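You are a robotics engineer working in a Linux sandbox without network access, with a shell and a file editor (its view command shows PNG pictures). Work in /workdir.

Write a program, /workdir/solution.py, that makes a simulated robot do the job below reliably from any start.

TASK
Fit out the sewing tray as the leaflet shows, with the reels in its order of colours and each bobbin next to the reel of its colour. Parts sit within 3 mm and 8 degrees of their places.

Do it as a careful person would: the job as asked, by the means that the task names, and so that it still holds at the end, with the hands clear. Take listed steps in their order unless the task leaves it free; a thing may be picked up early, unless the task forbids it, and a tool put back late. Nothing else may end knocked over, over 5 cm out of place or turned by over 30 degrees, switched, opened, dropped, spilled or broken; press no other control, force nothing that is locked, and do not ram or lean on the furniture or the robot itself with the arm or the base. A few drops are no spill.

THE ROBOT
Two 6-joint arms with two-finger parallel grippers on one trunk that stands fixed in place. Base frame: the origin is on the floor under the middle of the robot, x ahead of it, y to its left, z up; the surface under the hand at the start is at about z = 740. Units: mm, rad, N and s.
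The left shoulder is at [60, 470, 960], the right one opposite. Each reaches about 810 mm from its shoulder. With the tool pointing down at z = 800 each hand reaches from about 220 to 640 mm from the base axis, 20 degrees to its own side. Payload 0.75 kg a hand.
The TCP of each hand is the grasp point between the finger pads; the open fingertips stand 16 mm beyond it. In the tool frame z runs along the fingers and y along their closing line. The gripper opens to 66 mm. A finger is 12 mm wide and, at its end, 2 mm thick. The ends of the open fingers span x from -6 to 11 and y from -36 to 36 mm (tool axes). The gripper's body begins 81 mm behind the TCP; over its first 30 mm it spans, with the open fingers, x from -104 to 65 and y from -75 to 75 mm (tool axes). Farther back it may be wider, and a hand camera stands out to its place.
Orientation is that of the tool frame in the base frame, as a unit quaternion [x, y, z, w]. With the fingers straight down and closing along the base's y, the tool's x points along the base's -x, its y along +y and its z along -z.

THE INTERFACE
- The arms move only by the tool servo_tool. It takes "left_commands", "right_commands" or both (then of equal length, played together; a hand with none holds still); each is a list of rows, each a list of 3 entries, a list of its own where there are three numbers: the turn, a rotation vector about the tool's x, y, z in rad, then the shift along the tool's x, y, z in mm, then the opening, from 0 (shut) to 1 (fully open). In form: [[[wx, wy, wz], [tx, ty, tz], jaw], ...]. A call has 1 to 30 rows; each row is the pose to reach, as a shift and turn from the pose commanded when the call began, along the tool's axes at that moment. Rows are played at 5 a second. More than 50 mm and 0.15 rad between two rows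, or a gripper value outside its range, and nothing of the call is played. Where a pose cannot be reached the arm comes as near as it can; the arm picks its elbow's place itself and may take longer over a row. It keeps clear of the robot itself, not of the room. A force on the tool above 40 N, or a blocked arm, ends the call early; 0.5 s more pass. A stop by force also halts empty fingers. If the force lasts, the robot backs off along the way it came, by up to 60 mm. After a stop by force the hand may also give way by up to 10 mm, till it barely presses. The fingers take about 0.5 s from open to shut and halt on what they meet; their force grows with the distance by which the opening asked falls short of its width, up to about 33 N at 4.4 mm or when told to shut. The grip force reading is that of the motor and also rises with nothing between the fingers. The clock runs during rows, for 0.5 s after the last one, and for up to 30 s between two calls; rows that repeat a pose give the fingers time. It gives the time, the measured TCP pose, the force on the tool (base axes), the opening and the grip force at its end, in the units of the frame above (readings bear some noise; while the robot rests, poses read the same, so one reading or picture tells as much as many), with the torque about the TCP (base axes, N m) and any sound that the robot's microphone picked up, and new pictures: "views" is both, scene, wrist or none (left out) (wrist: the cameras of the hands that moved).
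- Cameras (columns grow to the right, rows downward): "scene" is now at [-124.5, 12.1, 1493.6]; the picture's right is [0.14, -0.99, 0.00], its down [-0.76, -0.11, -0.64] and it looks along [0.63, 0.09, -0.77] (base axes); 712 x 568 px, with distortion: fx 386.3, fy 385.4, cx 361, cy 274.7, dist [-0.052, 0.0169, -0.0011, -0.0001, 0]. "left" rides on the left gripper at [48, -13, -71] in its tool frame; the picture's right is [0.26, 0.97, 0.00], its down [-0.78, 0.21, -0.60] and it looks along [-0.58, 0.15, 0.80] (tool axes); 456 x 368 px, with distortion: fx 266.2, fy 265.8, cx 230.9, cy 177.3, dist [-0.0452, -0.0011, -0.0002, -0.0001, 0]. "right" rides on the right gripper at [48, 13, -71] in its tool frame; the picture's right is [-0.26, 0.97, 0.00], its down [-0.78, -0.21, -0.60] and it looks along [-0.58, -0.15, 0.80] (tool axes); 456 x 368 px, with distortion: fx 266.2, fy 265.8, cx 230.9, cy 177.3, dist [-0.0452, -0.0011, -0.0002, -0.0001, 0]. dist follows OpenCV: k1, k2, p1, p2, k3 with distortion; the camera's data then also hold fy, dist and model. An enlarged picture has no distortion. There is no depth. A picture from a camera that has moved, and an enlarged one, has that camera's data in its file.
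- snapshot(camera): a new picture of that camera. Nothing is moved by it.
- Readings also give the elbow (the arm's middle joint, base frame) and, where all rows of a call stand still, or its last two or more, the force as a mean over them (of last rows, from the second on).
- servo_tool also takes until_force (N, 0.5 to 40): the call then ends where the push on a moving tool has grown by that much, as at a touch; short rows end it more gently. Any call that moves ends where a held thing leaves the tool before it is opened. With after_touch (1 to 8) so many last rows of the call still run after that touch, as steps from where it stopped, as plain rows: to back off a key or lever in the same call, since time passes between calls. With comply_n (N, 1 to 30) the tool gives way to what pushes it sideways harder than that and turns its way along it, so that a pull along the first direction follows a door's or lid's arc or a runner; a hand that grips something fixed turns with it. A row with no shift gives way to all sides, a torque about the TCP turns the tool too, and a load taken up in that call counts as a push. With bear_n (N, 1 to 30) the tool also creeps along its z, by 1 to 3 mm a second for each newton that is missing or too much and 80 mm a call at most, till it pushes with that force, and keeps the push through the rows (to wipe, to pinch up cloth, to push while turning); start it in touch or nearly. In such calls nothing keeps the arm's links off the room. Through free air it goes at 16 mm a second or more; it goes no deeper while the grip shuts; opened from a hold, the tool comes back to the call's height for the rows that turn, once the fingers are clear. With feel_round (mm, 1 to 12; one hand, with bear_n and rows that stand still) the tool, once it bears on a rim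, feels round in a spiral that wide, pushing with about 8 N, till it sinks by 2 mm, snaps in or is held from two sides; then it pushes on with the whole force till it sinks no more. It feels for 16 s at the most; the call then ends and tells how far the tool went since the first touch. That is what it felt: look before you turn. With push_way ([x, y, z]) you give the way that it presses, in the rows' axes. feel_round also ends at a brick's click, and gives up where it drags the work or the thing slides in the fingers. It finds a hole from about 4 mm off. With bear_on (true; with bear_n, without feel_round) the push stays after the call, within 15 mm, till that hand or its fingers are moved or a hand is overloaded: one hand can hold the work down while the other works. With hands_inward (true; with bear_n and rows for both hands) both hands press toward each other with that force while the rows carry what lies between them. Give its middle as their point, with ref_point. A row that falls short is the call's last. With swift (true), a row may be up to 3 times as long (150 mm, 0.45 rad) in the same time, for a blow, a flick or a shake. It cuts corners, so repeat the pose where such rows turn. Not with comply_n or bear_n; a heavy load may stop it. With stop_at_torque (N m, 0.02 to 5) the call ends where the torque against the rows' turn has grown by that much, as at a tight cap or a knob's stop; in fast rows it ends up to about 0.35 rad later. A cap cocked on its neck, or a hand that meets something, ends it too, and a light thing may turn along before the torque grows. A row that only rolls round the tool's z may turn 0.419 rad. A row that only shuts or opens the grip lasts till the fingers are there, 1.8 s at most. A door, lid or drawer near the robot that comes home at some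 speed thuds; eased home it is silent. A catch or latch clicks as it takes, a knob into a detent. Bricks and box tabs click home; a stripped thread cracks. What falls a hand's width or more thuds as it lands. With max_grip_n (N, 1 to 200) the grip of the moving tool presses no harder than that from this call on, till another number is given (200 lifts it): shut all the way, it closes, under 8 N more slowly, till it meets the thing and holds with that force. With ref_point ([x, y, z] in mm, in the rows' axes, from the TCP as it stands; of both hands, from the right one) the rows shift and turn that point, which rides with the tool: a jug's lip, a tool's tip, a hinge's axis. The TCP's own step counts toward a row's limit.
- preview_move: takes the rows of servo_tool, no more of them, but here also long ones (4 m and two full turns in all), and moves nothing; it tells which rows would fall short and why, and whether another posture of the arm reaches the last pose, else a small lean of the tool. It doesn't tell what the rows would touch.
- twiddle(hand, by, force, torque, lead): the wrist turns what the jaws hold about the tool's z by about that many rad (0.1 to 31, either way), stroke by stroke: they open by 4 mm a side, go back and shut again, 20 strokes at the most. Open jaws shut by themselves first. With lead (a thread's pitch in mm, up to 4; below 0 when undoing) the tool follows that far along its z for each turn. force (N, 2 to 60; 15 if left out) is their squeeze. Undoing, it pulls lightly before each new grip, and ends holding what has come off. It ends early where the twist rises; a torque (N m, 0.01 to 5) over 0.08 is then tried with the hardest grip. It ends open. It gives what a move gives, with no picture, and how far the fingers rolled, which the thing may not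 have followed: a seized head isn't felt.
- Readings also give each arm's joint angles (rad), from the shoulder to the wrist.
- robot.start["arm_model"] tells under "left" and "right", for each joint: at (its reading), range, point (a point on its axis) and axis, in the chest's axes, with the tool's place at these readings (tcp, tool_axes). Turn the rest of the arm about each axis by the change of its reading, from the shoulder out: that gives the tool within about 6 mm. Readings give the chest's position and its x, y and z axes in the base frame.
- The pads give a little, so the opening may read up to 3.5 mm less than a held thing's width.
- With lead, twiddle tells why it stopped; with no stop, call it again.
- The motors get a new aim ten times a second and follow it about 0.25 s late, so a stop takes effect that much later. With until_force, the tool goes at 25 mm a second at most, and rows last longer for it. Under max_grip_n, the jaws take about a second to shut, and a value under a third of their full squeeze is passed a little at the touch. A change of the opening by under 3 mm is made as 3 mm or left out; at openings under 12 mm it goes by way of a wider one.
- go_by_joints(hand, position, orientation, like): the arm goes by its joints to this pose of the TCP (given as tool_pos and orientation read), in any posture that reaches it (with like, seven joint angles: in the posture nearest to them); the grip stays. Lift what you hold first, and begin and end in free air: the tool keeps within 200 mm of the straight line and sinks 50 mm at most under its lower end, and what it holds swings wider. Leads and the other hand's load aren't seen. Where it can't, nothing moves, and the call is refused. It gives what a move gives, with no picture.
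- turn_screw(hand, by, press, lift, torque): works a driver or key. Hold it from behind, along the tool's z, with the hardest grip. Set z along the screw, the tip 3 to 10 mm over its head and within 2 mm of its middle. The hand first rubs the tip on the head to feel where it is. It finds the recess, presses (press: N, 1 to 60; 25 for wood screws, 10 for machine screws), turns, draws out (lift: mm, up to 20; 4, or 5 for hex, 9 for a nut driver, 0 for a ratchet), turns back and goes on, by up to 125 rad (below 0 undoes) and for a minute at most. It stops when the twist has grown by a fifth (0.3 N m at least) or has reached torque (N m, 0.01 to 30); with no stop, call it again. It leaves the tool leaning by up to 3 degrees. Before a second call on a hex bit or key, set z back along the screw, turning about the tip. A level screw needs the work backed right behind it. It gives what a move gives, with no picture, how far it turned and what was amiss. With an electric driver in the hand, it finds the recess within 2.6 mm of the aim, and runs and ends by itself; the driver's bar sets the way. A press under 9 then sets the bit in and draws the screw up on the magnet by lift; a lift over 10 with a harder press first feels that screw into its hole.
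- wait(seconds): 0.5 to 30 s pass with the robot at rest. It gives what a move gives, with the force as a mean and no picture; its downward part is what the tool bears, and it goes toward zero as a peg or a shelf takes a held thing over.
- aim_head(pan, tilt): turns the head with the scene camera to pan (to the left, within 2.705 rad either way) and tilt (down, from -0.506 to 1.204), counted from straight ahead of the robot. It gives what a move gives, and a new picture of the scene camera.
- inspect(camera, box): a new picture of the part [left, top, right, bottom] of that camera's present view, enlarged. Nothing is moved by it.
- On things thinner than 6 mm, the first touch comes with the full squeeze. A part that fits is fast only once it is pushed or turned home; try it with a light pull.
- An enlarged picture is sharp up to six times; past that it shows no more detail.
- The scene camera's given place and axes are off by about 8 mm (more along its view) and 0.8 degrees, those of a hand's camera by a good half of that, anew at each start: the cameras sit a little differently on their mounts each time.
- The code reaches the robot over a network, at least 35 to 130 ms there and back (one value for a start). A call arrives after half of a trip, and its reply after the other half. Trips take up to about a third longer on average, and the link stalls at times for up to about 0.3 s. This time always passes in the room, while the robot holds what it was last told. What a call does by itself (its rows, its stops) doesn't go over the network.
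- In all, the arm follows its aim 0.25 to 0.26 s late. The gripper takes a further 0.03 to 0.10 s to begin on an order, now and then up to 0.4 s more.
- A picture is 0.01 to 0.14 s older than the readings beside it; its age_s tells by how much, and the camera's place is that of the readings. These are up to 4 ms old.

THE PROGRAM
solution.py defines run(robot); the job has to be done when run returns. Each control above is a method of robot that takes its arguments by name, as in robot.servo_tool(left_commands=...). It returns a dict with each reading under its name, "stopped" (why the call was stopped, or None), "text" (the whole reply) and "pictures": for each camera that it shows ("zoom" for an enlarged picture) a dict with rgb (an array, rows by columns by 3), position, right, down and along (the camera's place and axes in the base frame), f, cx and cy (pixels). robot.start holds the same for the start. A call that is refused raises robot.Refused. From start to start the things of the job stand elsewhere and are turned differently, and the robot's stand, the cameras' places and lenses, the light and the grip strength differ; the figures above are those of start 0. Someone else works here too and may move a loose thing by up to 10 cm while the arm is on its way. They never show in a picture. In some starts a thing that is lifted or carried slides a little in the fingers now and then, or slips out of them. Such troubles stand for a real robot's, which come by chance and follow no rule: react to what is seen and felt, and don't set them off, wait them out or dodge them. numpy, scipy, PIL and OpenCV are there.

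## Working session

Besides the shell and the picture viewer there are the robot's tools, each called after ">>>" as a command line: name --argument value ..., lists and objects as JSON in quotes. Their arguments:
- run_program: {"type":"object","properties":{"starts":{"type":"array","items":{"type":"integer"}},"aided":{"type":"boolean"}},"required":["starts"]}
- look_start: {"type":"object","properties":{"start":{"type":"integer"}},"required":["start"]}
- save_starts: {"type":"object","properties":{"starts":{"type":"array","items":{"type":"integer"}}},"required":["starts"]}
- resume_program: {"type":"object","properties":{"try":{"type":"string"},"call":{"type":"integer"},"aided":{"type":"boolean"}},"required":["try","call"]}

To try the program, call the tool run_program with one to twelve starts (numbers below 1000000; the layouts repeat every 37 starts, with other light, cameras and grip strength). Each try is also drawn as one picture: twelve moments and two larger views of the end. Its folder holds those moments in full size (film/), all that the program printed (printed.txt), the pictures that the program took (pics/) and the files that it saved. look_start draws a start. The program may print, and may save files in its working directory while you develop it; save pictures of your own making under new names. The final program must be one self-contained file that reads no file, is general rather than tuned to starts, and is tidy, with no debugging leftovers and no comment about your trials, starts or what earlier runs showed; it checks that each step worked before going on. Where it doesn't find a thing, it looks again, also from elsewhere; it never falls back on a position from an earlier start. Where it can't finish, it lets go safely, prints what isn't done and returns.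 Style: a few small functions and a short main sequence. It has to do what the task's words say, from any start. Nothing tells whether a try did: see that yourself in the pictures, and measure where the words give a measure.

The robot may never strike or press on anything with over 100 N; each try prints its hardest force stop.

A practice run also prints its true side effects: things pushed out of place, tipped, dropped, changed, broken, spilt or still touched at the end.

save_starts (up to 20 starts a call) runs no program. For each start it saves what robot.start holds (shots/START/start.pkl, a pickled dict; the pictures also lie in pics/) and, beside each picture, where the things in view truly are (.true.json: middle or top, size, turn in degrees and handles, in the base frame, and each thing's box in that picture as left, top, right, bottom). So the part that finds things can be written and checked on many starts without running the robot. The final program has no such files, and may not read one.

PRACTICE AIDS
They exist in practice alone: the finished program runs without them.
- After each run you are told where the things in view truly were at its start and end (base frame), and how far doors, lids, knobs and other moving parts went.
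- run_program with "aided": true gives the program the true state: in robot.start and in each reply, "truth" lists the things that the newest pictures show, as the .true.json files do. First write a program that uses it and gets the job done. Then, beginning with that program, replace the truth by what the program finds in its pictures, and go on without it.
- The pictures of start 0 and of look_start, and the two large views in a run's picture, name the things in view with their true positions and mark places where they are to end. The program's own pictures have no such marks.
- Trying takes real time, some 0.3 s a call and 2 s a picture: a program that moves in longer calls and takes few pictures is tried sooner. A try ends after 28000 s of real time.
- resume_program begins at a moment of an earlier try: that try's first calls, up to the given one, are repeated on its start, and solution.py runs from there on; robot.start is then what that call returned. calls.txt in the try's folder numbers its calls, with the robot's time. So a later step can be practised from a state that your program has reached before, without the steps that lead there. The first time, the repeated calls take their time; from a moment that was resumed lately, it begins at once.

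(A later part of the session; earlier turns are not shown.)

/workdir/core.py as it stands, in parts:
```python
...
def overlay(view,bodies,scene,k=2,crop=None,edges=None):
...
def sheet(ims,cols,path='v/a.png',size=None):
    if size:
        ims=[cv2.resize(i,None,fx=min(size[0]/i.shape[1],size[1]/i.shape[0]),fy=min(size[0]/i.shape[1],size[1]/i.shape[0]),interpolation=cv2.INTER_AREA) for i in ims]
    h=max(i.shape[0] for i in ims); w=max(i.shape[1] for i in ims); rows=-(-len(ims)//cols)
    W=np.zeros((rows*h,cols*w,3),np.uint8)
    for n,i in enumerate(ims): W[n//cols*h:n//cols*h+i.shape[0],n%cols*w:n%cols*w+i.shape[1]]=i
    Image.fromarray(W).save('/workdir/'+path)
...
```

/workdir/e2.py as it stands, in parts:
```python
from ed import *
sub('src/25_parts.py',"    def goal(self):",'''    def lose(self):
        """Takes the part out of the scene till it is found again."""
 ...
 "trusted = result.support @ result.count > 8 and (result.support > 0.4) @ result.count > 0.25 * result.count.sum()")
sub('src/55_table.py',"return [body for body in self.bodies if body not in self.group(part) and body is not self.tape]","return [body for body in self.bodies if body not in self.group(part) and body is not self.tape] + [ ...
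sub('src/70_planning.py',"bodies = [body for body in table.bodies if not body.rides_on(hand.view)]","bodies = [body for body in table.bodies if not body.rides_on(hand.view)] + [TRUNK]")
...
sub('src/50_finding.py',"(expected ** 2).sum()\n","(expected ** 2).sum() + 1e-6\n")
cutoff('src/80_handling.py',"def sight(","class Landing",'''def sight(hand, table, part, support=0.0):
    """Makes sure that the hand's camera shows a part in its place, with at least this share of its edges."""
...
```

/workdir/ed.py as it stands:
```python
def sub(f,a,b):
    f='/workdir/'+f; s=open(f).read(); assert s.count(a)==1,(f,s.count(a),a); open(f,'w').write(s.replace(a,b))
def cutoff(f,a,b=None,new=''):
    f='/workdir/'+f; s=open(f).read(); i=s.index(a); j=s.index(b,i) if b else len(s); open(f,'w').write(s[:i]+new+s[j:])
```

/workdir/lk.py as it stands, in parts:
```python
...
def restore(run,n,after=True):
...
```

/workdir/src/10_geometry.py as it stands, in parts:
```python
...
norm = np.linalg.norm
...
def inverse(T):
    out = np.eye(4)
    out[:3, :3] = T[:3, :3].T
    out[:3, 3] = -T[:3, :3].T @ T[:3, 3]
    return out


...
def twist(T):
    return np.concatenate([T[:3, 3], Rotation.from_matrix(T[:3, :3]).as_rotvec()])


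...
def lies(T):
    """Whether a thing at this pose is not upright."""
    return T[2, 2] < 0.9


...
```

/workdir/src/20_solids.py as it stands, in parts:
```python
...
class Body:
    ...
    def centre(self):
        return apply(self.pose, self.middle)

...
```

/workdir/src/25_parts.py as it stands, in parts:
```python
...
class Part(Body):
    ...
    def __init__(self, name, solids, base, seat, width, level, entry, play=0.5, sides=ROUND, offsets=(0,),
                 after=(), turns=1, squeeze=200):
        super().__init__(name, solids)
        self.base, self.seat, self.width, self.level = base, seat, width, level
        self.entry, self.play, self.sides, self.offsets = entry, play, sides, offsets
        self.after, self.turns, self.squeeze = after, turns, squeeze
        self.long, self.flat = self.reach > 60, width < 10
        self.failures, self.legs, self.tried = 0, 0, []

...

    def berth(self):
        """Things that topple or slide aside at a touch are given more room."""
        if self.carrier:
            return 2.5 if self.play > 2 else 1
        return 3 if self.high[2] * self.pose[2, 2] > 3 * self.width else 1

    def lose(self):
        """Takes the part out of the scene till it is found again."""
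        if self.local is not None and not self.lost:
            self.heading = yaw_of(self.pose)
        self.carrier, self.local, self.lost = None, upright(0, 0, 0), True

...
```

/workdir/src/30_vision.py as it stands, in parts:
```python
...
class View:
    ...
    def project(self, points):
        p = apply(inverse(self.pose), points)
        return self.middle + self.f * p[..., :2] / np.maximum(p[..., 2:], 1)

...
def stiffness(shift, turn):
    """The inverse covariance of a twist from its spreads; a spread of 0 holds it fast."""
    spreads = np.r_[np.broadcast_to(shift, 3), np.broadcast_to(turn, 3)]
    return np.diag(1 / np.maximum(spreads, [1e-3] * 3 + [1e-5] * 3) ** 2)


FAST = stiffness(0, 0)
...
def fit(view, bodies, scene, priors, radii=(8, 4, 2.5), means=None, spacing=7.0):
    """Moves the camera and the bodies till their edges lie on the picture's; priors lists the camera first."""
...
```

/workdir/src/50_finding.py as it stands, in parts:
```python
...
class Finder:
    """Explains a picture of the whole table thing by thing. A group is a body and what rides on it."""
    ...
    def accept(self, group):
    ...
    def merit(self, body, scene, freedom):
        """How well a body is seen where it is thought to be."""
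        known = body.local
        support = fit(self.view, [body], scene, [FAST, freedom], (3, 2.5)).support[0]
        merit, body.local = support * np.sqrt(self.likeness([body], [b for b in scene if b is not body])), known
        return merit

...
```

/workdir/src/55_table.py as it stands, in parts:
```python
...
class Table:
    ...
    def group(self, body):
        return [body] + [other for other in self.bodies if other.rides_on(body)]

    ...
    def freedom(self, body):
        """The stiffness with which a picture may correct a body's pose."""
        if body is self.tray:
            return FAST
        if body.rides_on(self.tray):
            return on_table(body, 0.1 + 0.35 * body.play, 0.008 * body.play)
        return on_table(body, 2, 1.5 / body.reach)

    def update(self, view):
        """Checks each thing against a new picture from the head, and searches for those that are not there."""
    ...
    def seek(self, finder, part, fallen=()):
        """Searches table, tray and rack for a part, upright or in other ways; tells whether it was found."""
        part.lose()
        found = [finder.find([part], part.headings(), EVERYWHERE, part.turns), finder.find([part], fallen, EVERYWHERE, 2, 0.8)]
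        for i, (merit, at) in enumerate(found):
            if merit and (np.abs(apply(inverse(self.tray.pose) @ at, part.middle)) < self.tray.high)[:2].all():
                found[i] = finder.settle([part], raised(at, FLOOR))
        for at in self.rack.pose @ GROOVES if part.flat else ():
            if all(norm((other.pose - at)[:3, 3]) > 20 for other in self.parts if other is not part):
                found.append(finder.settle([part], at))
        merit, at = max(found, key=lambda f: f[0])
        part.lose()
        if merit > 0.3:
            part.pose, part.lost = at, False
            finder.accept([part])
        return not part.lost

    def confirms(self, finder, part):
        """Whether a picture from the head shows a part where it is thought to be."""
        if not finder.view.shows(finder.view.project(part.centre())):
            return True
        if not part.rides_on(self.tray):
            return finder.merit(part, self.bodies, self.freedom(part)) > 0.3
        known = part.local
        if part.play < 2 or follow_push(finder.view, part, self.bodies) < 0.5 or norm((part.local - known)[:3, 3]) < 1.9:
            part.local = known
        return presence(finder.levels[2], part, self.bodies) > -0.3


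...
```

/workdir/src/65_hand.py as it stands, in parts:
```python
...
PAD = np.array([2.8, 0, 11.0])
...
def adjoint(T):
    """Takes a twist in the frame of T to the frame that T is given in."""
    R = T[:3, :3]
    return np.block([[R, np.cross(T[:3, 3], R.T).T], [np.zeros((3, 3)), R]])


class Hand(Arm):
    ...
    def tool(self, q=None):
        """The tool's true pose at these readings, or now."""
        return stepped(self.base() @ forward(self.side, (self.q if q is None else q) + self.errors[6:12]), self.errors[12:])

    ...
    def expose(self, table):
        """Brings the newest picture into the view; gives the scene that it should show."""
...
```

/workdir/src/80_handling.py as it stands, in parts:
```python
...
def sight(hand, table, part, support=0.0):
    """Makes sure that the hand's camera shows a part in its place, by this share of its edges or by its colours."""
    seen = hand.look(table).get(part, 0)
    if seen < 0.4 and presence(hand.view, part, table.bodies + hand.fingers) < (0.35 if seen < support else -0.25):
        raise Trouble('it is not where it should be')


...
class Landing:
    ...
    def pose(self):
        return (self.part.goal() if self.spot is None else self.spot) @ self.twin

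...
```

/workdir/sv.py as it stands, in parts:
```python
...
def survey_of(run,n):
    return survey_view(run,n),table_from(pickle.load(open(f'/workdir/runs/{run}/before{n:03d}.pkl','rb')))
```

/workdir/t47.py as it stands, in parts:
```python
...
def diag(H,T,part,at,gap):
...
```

```bash
cd /workdir && export OMP_NUM_THREADS=1; cat > t73.py <<'E'
"""upright against lying merits of one part in a saved survey"""
from sv import *
import sys
run,n,name=sys.argv[1],int(sys.argv[2]),sys.argv[3]
v,T=survey_of(run,n); f=Finder.find; ims=[]
def find(self,group,*a,**k):
    r=f(self,group,*a,**k)
    if group[0].name==name and r[1] is not None:
        b=group[0]; b.pose=r[1]; print(name,round(r[0],2),r[1][:3,3].round(1),'lies' if lies(r[1]) else 'up')
        c=v.project(b.centre()).astype(int); im=overlay(v,[b],[b],4); ims.append(im[4*(c[1]-35):4*(c[1]+35),4*(c[0]-35):4*(c[0]+35)])
    return r
Finder.find=find; T.update(v); sheet(ims,2,size=(400,400))
E
python3 t73.py 033_start65 245 thimble; grep -n "def lies" -A3 src/*.py
```

```text
thimble 0.82 [ 482.3 -536.3  740. ] up
thimble 0.88 [ 476.7 -531.1  748.2] lies
src/10_geometry.py:68:def lies(T):
src/10_geometry.py-69-    """Whether a thing at this pose is not upright."""
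src/10_geometry.py-70-    return T[2, 2] < 0.9
src/10_geometry.py-71-
```

View /workdir/v/a.png

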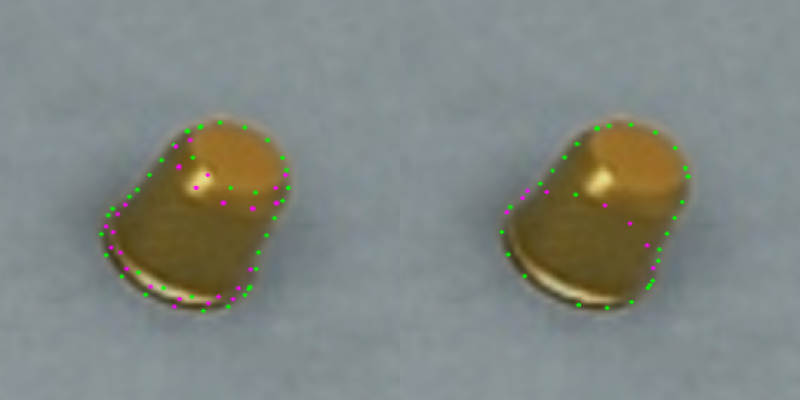

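```bash
cd /workdir && export OMP_NUM_THREADS=1; python3 - <<'E'
from ed import sub
sub('src/25_parts.py',"self.failures, self.legs, self.tried = 0, 0, []","self.failures, self.legs, self.tried, self.refuted = 0, 0, [], []")
sub('src/25_parts.py',"""    def berth(self):""","""    def refutations(self, at):
        \"\"\"How often a hand's camera has failed to find the part at about this pose.\"\"\"
        return sum(norm((at - other)[:3, 3]) < 8 and lies(at) == lies(other) for other in self.refuted)

    def berth(self):""")
sub('src/55_table.py',"""        merit, at = max(found, key=lambda f: f[0])
        part.lose()
        if merit > 0.3:
            part.pose, part.lost = at, False
            finder.accept([part])
""","""        part.lose()
        ranked = [(merit - 0.12 * lies(at) - 0.2 * part.refutations(at), at) for merit, at in found if merit > 0.3]
        if ranked:
            part.pose, part.lost = max(ranked, key=lambda f: f[0])[1], False
            finder.accept([part])
""")
sub('src/55_table.py',"""            return finder.merit(part, self.bodies, self.freedom(part)) > 0.3
""","""            return not part.refutations(part.pose) and finder.merit(part, self.bodies, self.freedom(part)) > 0.3
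""")
sub('src/80_handling.py',"""(0.35 if seen < support else -0.25):
        raise""","""(0.35 if seen < support else -0.25):
        part.refuted.append(part.pose)
        raise""")
E
grep -n "PLAN red reel" runs/033_start66/trace.txt; awk '/PLAN red reel/{c++} c==1' runs/033_start66/trace.txt | grep "PLAN\|LAND\|held\|TROU\|RELE" | cut -c1-130 | head -42
```

```text
119:[130 371s] PLAN red reel left tilt -10 cost 0.1 grip [ 0.   -0.   34.48] from [617.36 258.72 740.  ] 
305:[267 693s] PLAN red reel left tilt 20 cost 0.1 grip [ 0.   -0.   35.07] from [401.7  329.86 740.  ] 
[130 371s] PLAN red reel left tilt -10 cost 0.1 grip [ 0.   -0.   34.48] from [617.36 258.72 740.  ] 
[144 401s]   held 0.82 0.1 0.0 -0.1 | 0 2 0
[148 417s]   held 0.76 1.0 -0.2 0.9 | 0 -3 0
[148 417s]     LAND red reel h 67.7 err 0.2 -1.2 67.6 | -1 13 1 F [ 8 -4 -1] TRUE [-3.  -1.5 65.6] tilt 7
[150 421s]   held 0.75 1.0 -0.2 1.0 | 0 -4 0
[150 421s]     LAND red reel h 50.0 err 0.1 0.9 50.0 | 1 -1 3 F [1 0 2] TRUE [-2.8  1.5 48.6] tilt 6
[153 429s]   held 0.76 1.0 -0.2 1.0 | 0 -4 0
[153 429s]     LAND red reel h 38.6 err -0.4 0.1 38.6 | 2 -0 2 F [ 2 -1  2] TRUE [-3.8  0.6 36.6] tilt 6
[155 432s]   held 0.77 1.1 -0.2 0.8 | -0 -7 -0
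[155 432s]     LAND red reel h 36.9 err 1.4 1.6 36.8 | 8 -6 5 F [ 0  0 12] TRUE [-1.8  1.4 35.6] tilt 7
[157 438s]   held 0.76 1.1 -0.3 0.7 | -0 -7 -0
[157 438s]     LAND red reel h 37.1 err 1.3 2.6 37.0 | 16 -11 2 F [ 2 -2  5] TRUE [-2.7  2.5 35.6] tilt 7
[159 443s]   held 0.76 1.0 -0.2 0.8 | -0 -6 -0
[159 443s]     LAND red reel h 37.0 err 0.7 2.2 36.8 | 18 -13 4 F [ 7 -5  8] TRUE [-2.8  1.5 34.6] tilt 5
[161 446s]   held 0.78 0.9 -0.2 0.8 | -0 -6 -0
[161 446s]     LAND red reel h 46.5 err 0.5 1.5 46.3 | 17 -13 -0 F [ 0  0 -3] TRUE [-2.8  1.5 44.6] tilt 5
[164 453s]   held 0.76 1.0 -0.2 0.8 | -0 -6 -0
[164 453s]     LAND red reel h 38.8 err -0.9 -1.3 38.8 | -6 1 1 F [ 1 -2  1] TRUE [-4.  -1.4 37.6] tilt 6
[166 456s]   held 0.78 1.0 -0.3 0.5 | -0 -7 -0
[166 456s]     LAND red reel h 36.7 err 2.5 1.1 36.5 | 7 -13 7 F [ 2 -3 14] TRUE [-1.8  0.4 35.6] tilt 9
[168 462s]   held 0.74 1.0 -0.3 0.5 | -1 -8 -0
[168 462s]     LAND red reel h 37.0 err 1.5 1.6 36.8 | 20 -14 -2 F [ 4 -3 10] TRUE [-2.8  1.5 35.6] tilt 9
[170 467s]   held 0.78 0.8 -0.2 0.4 | -0 -8 -0
[170 467s]     LAND red reel h 36.7 err 0.9 2.6 36.5 | 21 -15 -2 F [ 4 -4 10] TRUE [-2.7  2.5 35.6] tilt 7
[172 471s]   held 0.77 0.8 -0.2 0.5 | -0 -8 -0
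[172 471s]     LAND red reel h 47.1 err 2.6 5.4 46.9 | 23 -15 -4 F [ 2 -2 -2] TRUE [-1.4  5.4 45.6] tilt 7
[177 484s]   held 0.80 0.8 -0.2 0.5 | -0 -8 -0
[177 484s]     LAND red reel h 40.7 err -2.5 0.2 40.7 | 2 -0 -3 F [ 2 -1  2] TRUE [-5.8  0.8 39.6] tilt 8
[181 494s]   held 0.79 0.8 -0.2 0.5 | -0 -8 -0
[181 494s]     LAND red reel h 39.1 err -1.0 -1.0 39.1 | -1 0 -4 F [ 1 -2  1] TRUE [-4.9 -0.3 37.6] tilt 8
[183 497s]   held 0.79 0.8 -0.2 0.5 | -0 -8 -0
[183 497s]     LAND red reel h 36.6 err -0.5 -0.1 36.5 | 4 -4 -1 F [-2  3 10] TRUE [-3.9 -0.4 35.6] tilt 8
[185 502s]   held 0.79 0.8 -0.2 0.4 | -0 -8 -0
[185 502s]     LAND red reel h 36.5 err 1.5 2.7 36.3 | 11 -12 5 F [ 4 -3  9] TRUE [-2.7  2.5 35.6] tilt 8
[187 508s]   held 0.79 0.7 -0.1 0.5 | -0 -8 -0
[187 508s]     LAND red reel h 36.3 err 1.4 0.7 36.1 | 14 -14 7 F [ 7 -5  8] TRUE [-1.8  0.4 35.6] tilt 7
[189 511s]   held 0.79 0.7 -0.1 0.5 | -0 -8 -0
[189 511s]     LAND red reel h 48.2 err 3.0 2.6 48.0 | 15 -16 8 F [ 1 -1 -3] TRUE [-0.7  2.3 46.6] tilt 7
[191 516s]   held 0.78 0.7 -0.1 0.5 | -0 -8 -0
[191 516s]     LAND red reel h 40.1 err -1.6 -2.0 40.1 | 0 -1 1 F [ 1 -1  2] TRUE [-5.  -1.3 38.6] tilt 7
[193 519s]   held 0.76 0.6 -0.2 0.4 | -0 -6 -0
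[193 519s]     LAND red reel h 36.4 err -0.1 -0.9 36.2 | 6 -12 7 F [ 2 -1 15] TRUE [-4.  -1.4 35.6] tilt 9
```

```bash
cd /workdir && export OMP_NUM_THREADS=1; awk '/PLAN red reel/{c++} c==1' runs/033_start66/trace.txt | grep " look " | head -8 | cut -c1-30; cat > t74.py <<'E'
"""held-part fit with a weak prior on the slide"""
from lk import *
run=sys.argv[1]; ims=[]
for n in map(int,sys.argv[2:]):
    h,T=restore(run,n); sc=h.expose(T); p=h.held; pad=h.tool()@pose(PAD); to_pad=adjoint(inverse(pad)@p.pose); k=p.local; home=h.view.pose@p.home
    for give,radii in ((1,(4,2.5)),(3,(4,2.5)),(10,(6,4,2.5,2))):
        p.local=k; prior=to_pad.T@stiffness((0.6*give,0.5,0.5*give),(0.008,0.012*give,0.008))@to_pad
        r=fit(h.view,[p],sc,[FAST,prior],radii,[h.view.pose,home],4); print(n,give,r.support.round(2),(to_pad@twist(inverse(home)@p.pose)).round(3),'sd',np.sqrt(np.diag(to_pad@np.linalg.inv(r.knowledge[0])@to_pad.T)).round(3)[[0,2,4]])
        if give!=3: c=h.view.project(p.centre()).astype(int); ims.append(overlay(h.view,[p],sc,4)[max(4*(c[1]-60),0):4*(c[1]+60),4*(c[0]-60):4*(c[0]+60)])
sheet(ims,4,size=(400,400))
E
N=$(awk '/PLAN red reel/{c++} c==1' runs/033_start66/trace.txt | grep " look " | sed -n 6,7p | awk '{print $4}'); python3 t74.py 033_start66 $N
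```

```text
[136 387s]   look 48 l corr -0
[138 390s]   look 49 l corr -0
[140 393s]   look 50 l corr -0
[142 396s]   look 51 l corr -0
[148 417s]   look 52 l corr 0.
[150 421s]   look 53 l corr -0
[153 429s]   look 54 l corr 0.
[155 432s]   look 55 l corr 0.
53 1 [0.75] [ 0.99 -0.2   0.96  0.   -0.    0.  ] sd [0.23 0.31 0.01]
53 3 [0.87] [-0.   -0.06  2.13  0.   -0.04  0.  ] sd [0.31 0.38 0.02]
53 10 [0.94] [-0.91  0.06  2.76  0.   -0.11  0.  ] sd [0.15 0.28 0.01]
54 1 [0.76] [ 0.98 -0.21  0.97  0.   -0.    0.  ] sd [0.23 0.3  0.01]
54 3 [0.87] [-0.   -0.06  2.13  0.   -0.04  0.  ] sd [0.32 0.39 0.02]
54 10 [0.93] [-0.9   0.06  2.76  0.   -0.11  0.  ] sd [0.16 0.28 0.01]
```

View /workdir/v/a.png

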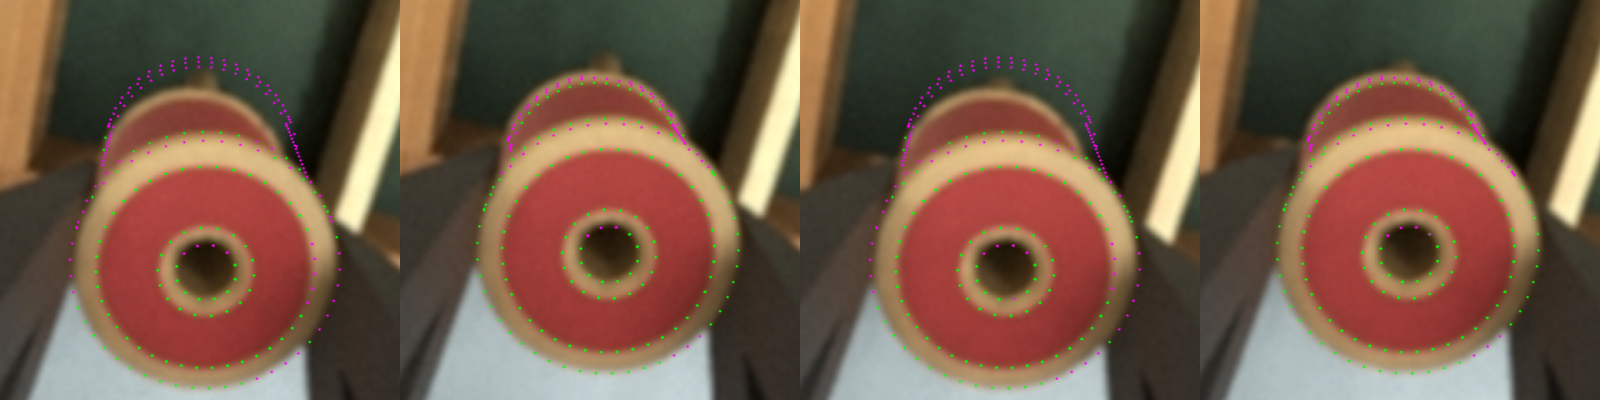

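```bash
cd /workdir && ls && wc -l src/*.py && cat src/65_hand.py
```

```text
at.py
build.sh
core.py
dev.py
devshapes.py
e1.py
e2.py
ed.py
exp
explib.py
lk.py
lz.py
old
pics
runs
shapefit.py
shots
sm.sh
solution.py
src
st.py
start0
sv.py
t1.py
t10.py
t11.py
t12.py
t13.py
t14.py
t15.py
t16.py
t17.py
t18.py
t19.py
t2.py
t20.py
t21.py
t22.py
t23.py
t24.py
t25.py
t26.py
t27.py
t28.py
t29.py
t3.py
t4.py
t40.py
t41.py
t42.py
t43.py
t44.py
t45.py
t46.py
t47.py
t48.py
t49.py
t5.py
t50.py
t51.py
t52.py
t53.py
t54.py
t55.py
t56.py
t57.py
t58.py
t59.py
t6.py
t60.py
t61.py
t62.py
t63.py
t64.py
t65.py
t66.py
t67.py
t68.py
t69.py
t7.py
t70.py
t71.py
t72.py
t73.py
t74.py
t8.py
t9.py
tr.sh
trace.txt
tt.py
v
   80 src/10_geometry.py
  168 src/20_solids.py
  174 src/25_parts.py
  289 src/30_vision.py
   63 src/40_kinematics.py
  193 src/50_finding.py
  169 src/55_table.py
   80 src/60_arm.py
  210 src/65_hand.py
  208 src/70_planning.py
  303 src/80_handling.py
   50 src/90_main.py
 1987 total
# ---------------------------------------------------------------- where a hand truly is

PAD = np.array([2.8, 0, 11.0])
FINGER = ((16.7, (-2.1, 7.8), (0, 1.7)), (-30, (-18.5, 17.3), (4.4, 21.8)),
          (-45, (-21, 21), (4, 34)), (-81, (-25, 25), (4, 40)))
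SLIDES = np.array([pose((x, 0, z), (0, turn, 0)) for x in np.linspace(-12, 12, 17) for z in np.linspace(-9, 15, 17)
                   for turn in np.linspace(-0.3, 0.3, 17)])
PIVOT = upright(500, 0)
PLAY = np.r_[1.2, 1.2, 1.2, 0.005, 0.005, 0.005] ** 2


def finger_solids(sign):
    return [Hull([(x, sign * y, z) for z, xs, ys in ends for x in xs for y in ys], 'finger')
            for ends in zip(FINGER, FINGER[1:])]


def adjoint(T):
    """Takes a twist in the frame of T to the frame that T is given in."""
    R = T[:3, :3]
    return np.block([[R, np.cross(T[:3, 3], R.T).T], [np.zeros((3, 3)), R]])


class Hand(Arm):
    """An arm that learns from its camera how far its readings are off.

    The errors are the place of the arm's base, an offset for each joint, and a rest that changes with the posture.
    """

    def __init__(self, robot, side):
        self.forget()
        self.view, self.held = View(robot.start['pictures'][side]), None
        self.mount = inverse(read_pose(robot.start, side)) @ self.view.pose
        self.fingers = [Body('finger', finger_solids(sign), np.eye(4)) for sign in (-1, 1)]
        super().__init__(robot, side)
        self.find_mount()

    def forget(self):
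        self.errors, self.calibrated = np.zeros(18), False
        self.spread = np.diag(np.r_[np.r_[8, 8, 2, 0.004, 0.004, 0.012, 0.02, 0.012, 0.012, 0.045, 0.035, 0.045] ** 2, PLAY])

    def note(self, reply):
        before = self.q
        super().note(reply)
        kept = np.exp(-norm(self.q - before) / 0.6 - 0.003)
        fading = np.r_[np.ones(12), np.full(6, kept)]
        self.errors *= fading
        self.spread = self.spread * np.outer(fading, fading) + np.diag(np.r_[np.zeros(12), (1 - kept ** 2) * PLAY])
        self.view.pose = self.tool() @ self.mount
        self.picture = reply.get('pictures', {}).get(self.side)
        self.show_fingers()

    def play(self, aims, **options):
        try:
            super().play(aims, **options)
        finally:
            if self.held and self.width < 0.45 * self.held.width:
                self.let_go().lose()
                raise Trouble('it slipped out of the fingers')

    def doubt(self, shift):
        """Allows for the tray, against which the errors are reckoned, having moved by about so much."""
        self.spread[[0, 1, 5], [0, 1, 5]] += (shift * np.array([1, 1, 0.005])) ** 2

    def show_fingers(self):
        for finger, sign in zip(self.fingers, (-1, 1)):
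            finger.carrier, finger.local = self.view, inverse(self.mount) @ pose((0, sign * self.width / 2, 0))

    def base(self):
        return stepped(PIVOT, self.errors[:6]) @ inverse(PIVOT)

    def tool(self, q=None):
        """The tool's true pose at these readings, or now."""
        return stepped(self.base() @ forward(self.side, (self.q if q is None else q) + self.errors[6:12]), self.errors[12:])

    def joints(self, tools):
        """The readings at which the tool truly has these poses."""
        rest = inverse(stepped(np.eye(4), self.errors[12:]))
        return joints_for(self.side, inverse(self.base()) @ tools @ rest) - self.errors[6:12]

    def find_mount(self):
        """Finds how the camera sits on the gripper from where it sees the fingers."""
        view, tool, given = self.view, self.tool(), self.view.pose
        view.gain = np.median(view.rgb[:view.size[1] // 2], (0, 1)) / COLOURS['table']
        for finger in self.fingers:
            finger.ride(None)

        def settle(start, radius):
            view.pose = start
            search(view, self.fingers, self.fingers, radius, slide=True)
            means = [given] + [finger.pose for finger in self.fingers]
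            result = fit(view, self.fingers, self.fingers, [stiffness(4, 0.006), FAST, FAST], (8, 6, 4, 3, 2.5), means)
            return result.support.mean(), view.pose

        _, best = max((settle(given @ pose((0, 0, depth)), 35) for depth in range(-15, 16, 3)), key=lambda f: f[0])
        self.mount = inverse(tool) @ settle(best, 4)[1]
        self.show_fingers()

    def sensitivity(self):
        """The camera's twist for each of the errors."""
        rows = np.c_[adjoint(inverse(self.tool()) @ PIVOT), jacobian(self.side, self.q + self.errors[6:12]), np.eye(6)]
        return adjoint(inverse(self.mount)) @ rows

    def expose(self, table):
        """Brings the newest picture into the view; gives the scene that it should show."""
        if self.picture is None:
            self.picture = self.robot.snapshot(camera=self.side)['pictures'][self.side]
        self.view.show(self.picture)
        scene = table.bodies + self.fingers
        match_light(self.view, scene)
        return scene

    def look(self, table):
        """Corrects the hand's pose and the things in sight by a picture; gives the share of each that is seen."""
        view, scene, rows = self.view, self.expose(table), self.sensitivity()
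        things = [body for body in table.bodies if body not in table.backdrop and not body.rides_on(view)
                  and norm(body.centre() - self.tool()[:3, 3]) < 260 + body.reach / 2]
        things = [things[i] for i in np.unique(visible_edges(view, things, scene, 12).owner)] if things else []
        if not things:
            return {}
        for divider in table.group(table.rack)[1:]:
            divider.local = divider.home
        expected, before, known = rows @ self.spread @ rows.T, view.pose, [body.local for body in things]
        sigma = np.sqrt(expected.diagonal())
        radius = 3 * view.f * np.hypot(sigma[:2].max() / 150, sigma[3:5].max())
        if radius > 5:
            depths, rolls = ((-1.5, 0, 1.5) if sigma[2] > 3 else (0,)), (np.arange(-2, 2.1, 0.8) if sigma[5] > 0.015 else (0,))
            search(view, things, scene, min(radius + 4, 56), [sigma * (0, 0, z, 0, 0, a) for z in depths for a in rolls])
        priors = [np.linalg.inv(expected)] + [table.freedom(body) for body in things]
        result = fit(view, things, scene, priors, (12, 8, 5, 3, 2.5) if radius > 16 else (7, 4, 2.5),
                     [before] + [body.pose for body in things])
        trusted = result.support @ result.count > 8 and (result.support > 0.4) @ result.count > 0.25 * result.count.sum()
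        for body, local, support in zip(things, known, result.support):
            if support < 0.35 or not trusted or table.pinned(body):
                body.local = local
        if trusted:
            gain = self.spread @ rows.T @ priors[0]
            self.errors += gain @ twist(inverse(before) @ view.pose)
            self.spread += gain @ (np.linalg.inv(result.camera) - expected) @ gain.T
        view.pose = self.tool() @ self.mount
        return {body: support * trusted for body, support, count in zip(things, result.support, result.count) if count > 3}

    def look_at_tray(self, table):
        """Looks, and seeks the tray anew if it has been pushed; tells whether it is seen well."""
        def seen_well():
            seen = [support for body, support in self.look(table).items() if body in table.group(tray)]
            return max(seen, default=0) > 0.45 and np.mean(seen) > 0.25

        tray, known, scene = table.tray, table.tray.pose, self.expose(table)
        if seen_well():
            return True
        if follow_push(self.view, tray, scene) > 0.45 and seen_well():
            return True
        tray.pose = known
        return False

    def take(self, part, grip):
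        """Counts a part as held. The pads have set it square and in the middle between them."""
        pad, square, across = self.tool() @ pose(PAD), grip @ pose(PAD), grip[:3, 1]
        square[:3, :3] = pose(turn=np.cross(across, across * (1, 1, 0)))[:3, :3] @ square[:3, :3]
        off = twist(inverse(pad) @ part.pose @ square) * (1, 0, 1, 0, 1, 0)
        part.pose = stepped(pad, off) @ inverse(square)
        part.ride(self.view)
        self.held = part

    def let_go(self):
        part, self.held = self.held, None
        part.ride(None)
        return part

    def look_at_held(self, table):
        """Corrects how the held part sits in the fingers; gives the share of it that is seen."""
        view, scene, part, pad = self.view, self.expose(table), self.held, self.tool() @ pose(PAD)
        to_pad = adjoint(inverse(pad) @ part.pose)

        def settle(mean, give):
            prior = to_pad.T @ stiffness((0.6 * give, 0.5, 0.5 * give), (0.008, 0.012 * give, 0.008)) @ to_pad
            return fit(view, [part], scene, [FAST, prior], (4, 2.5), [view.pose, mean], 4).support[0]

        support, firm = settle(view.pose @ part.home, 1), part.local
        if support < 0.75:
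            part.pose = best_pose(view, part, scene, pad @ SLIDES @ inverse(pad) @ part.pose)
            slid = settle(part.pose, 3)
            slide = to_pad @ twist(inverse(firm) @ part.local)
            if slid > support + min(0.08 + 0.025 * norm(slide[:3]) + 0.5 * norm(slide[3:]), 0.3):
                support, firm, part.home = slid, part.local, part.local
        part.local = firm
        return support

    def grip(self):
        """The tool's pose in the frame of the held part."""
        return inverse(self.held.pose) @ self.tool()

    def posture(self, tool, give=1.0):
        """The readings for a pose, which is drawn in toward the shoulder by up to so much if it is out of reach."""
        inward = unit((shoulder(self.side) - tool[:3, 3]) * (1, 1, 0))
        for shift in np.linspace(0, give, 6):
            q = self.joints(pose(shift * inward) @ tool)
            if joint_room(q) > -0.06:
                return q
        raise Trouble('a pose is out of reach')

    def plumb(self, tool, start, end):
        """The postures along the vertical through a pose, from one height over it to another."""
        heights = np.linspace(start, end, int(np.ceil(abs(end - start) / 8)) + 1)
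        return [self.posture(raised(tool, height), 1 + 0.2 * (height - heights.min())) for height in heights]

    def miss(self, target):
        """How far the fingertips, or the held part, are from where they would be at this pose."""
        points = apply(inverse(self.tool()), self.held.corners()) if self.held else PAD + np.diag((0, self.width / 2, 0))
        return norm((apply(self.tool(), points) - apply(target, points)) * (1, 1, 0.25 if self.held else 0.5), axis=1).max()
```

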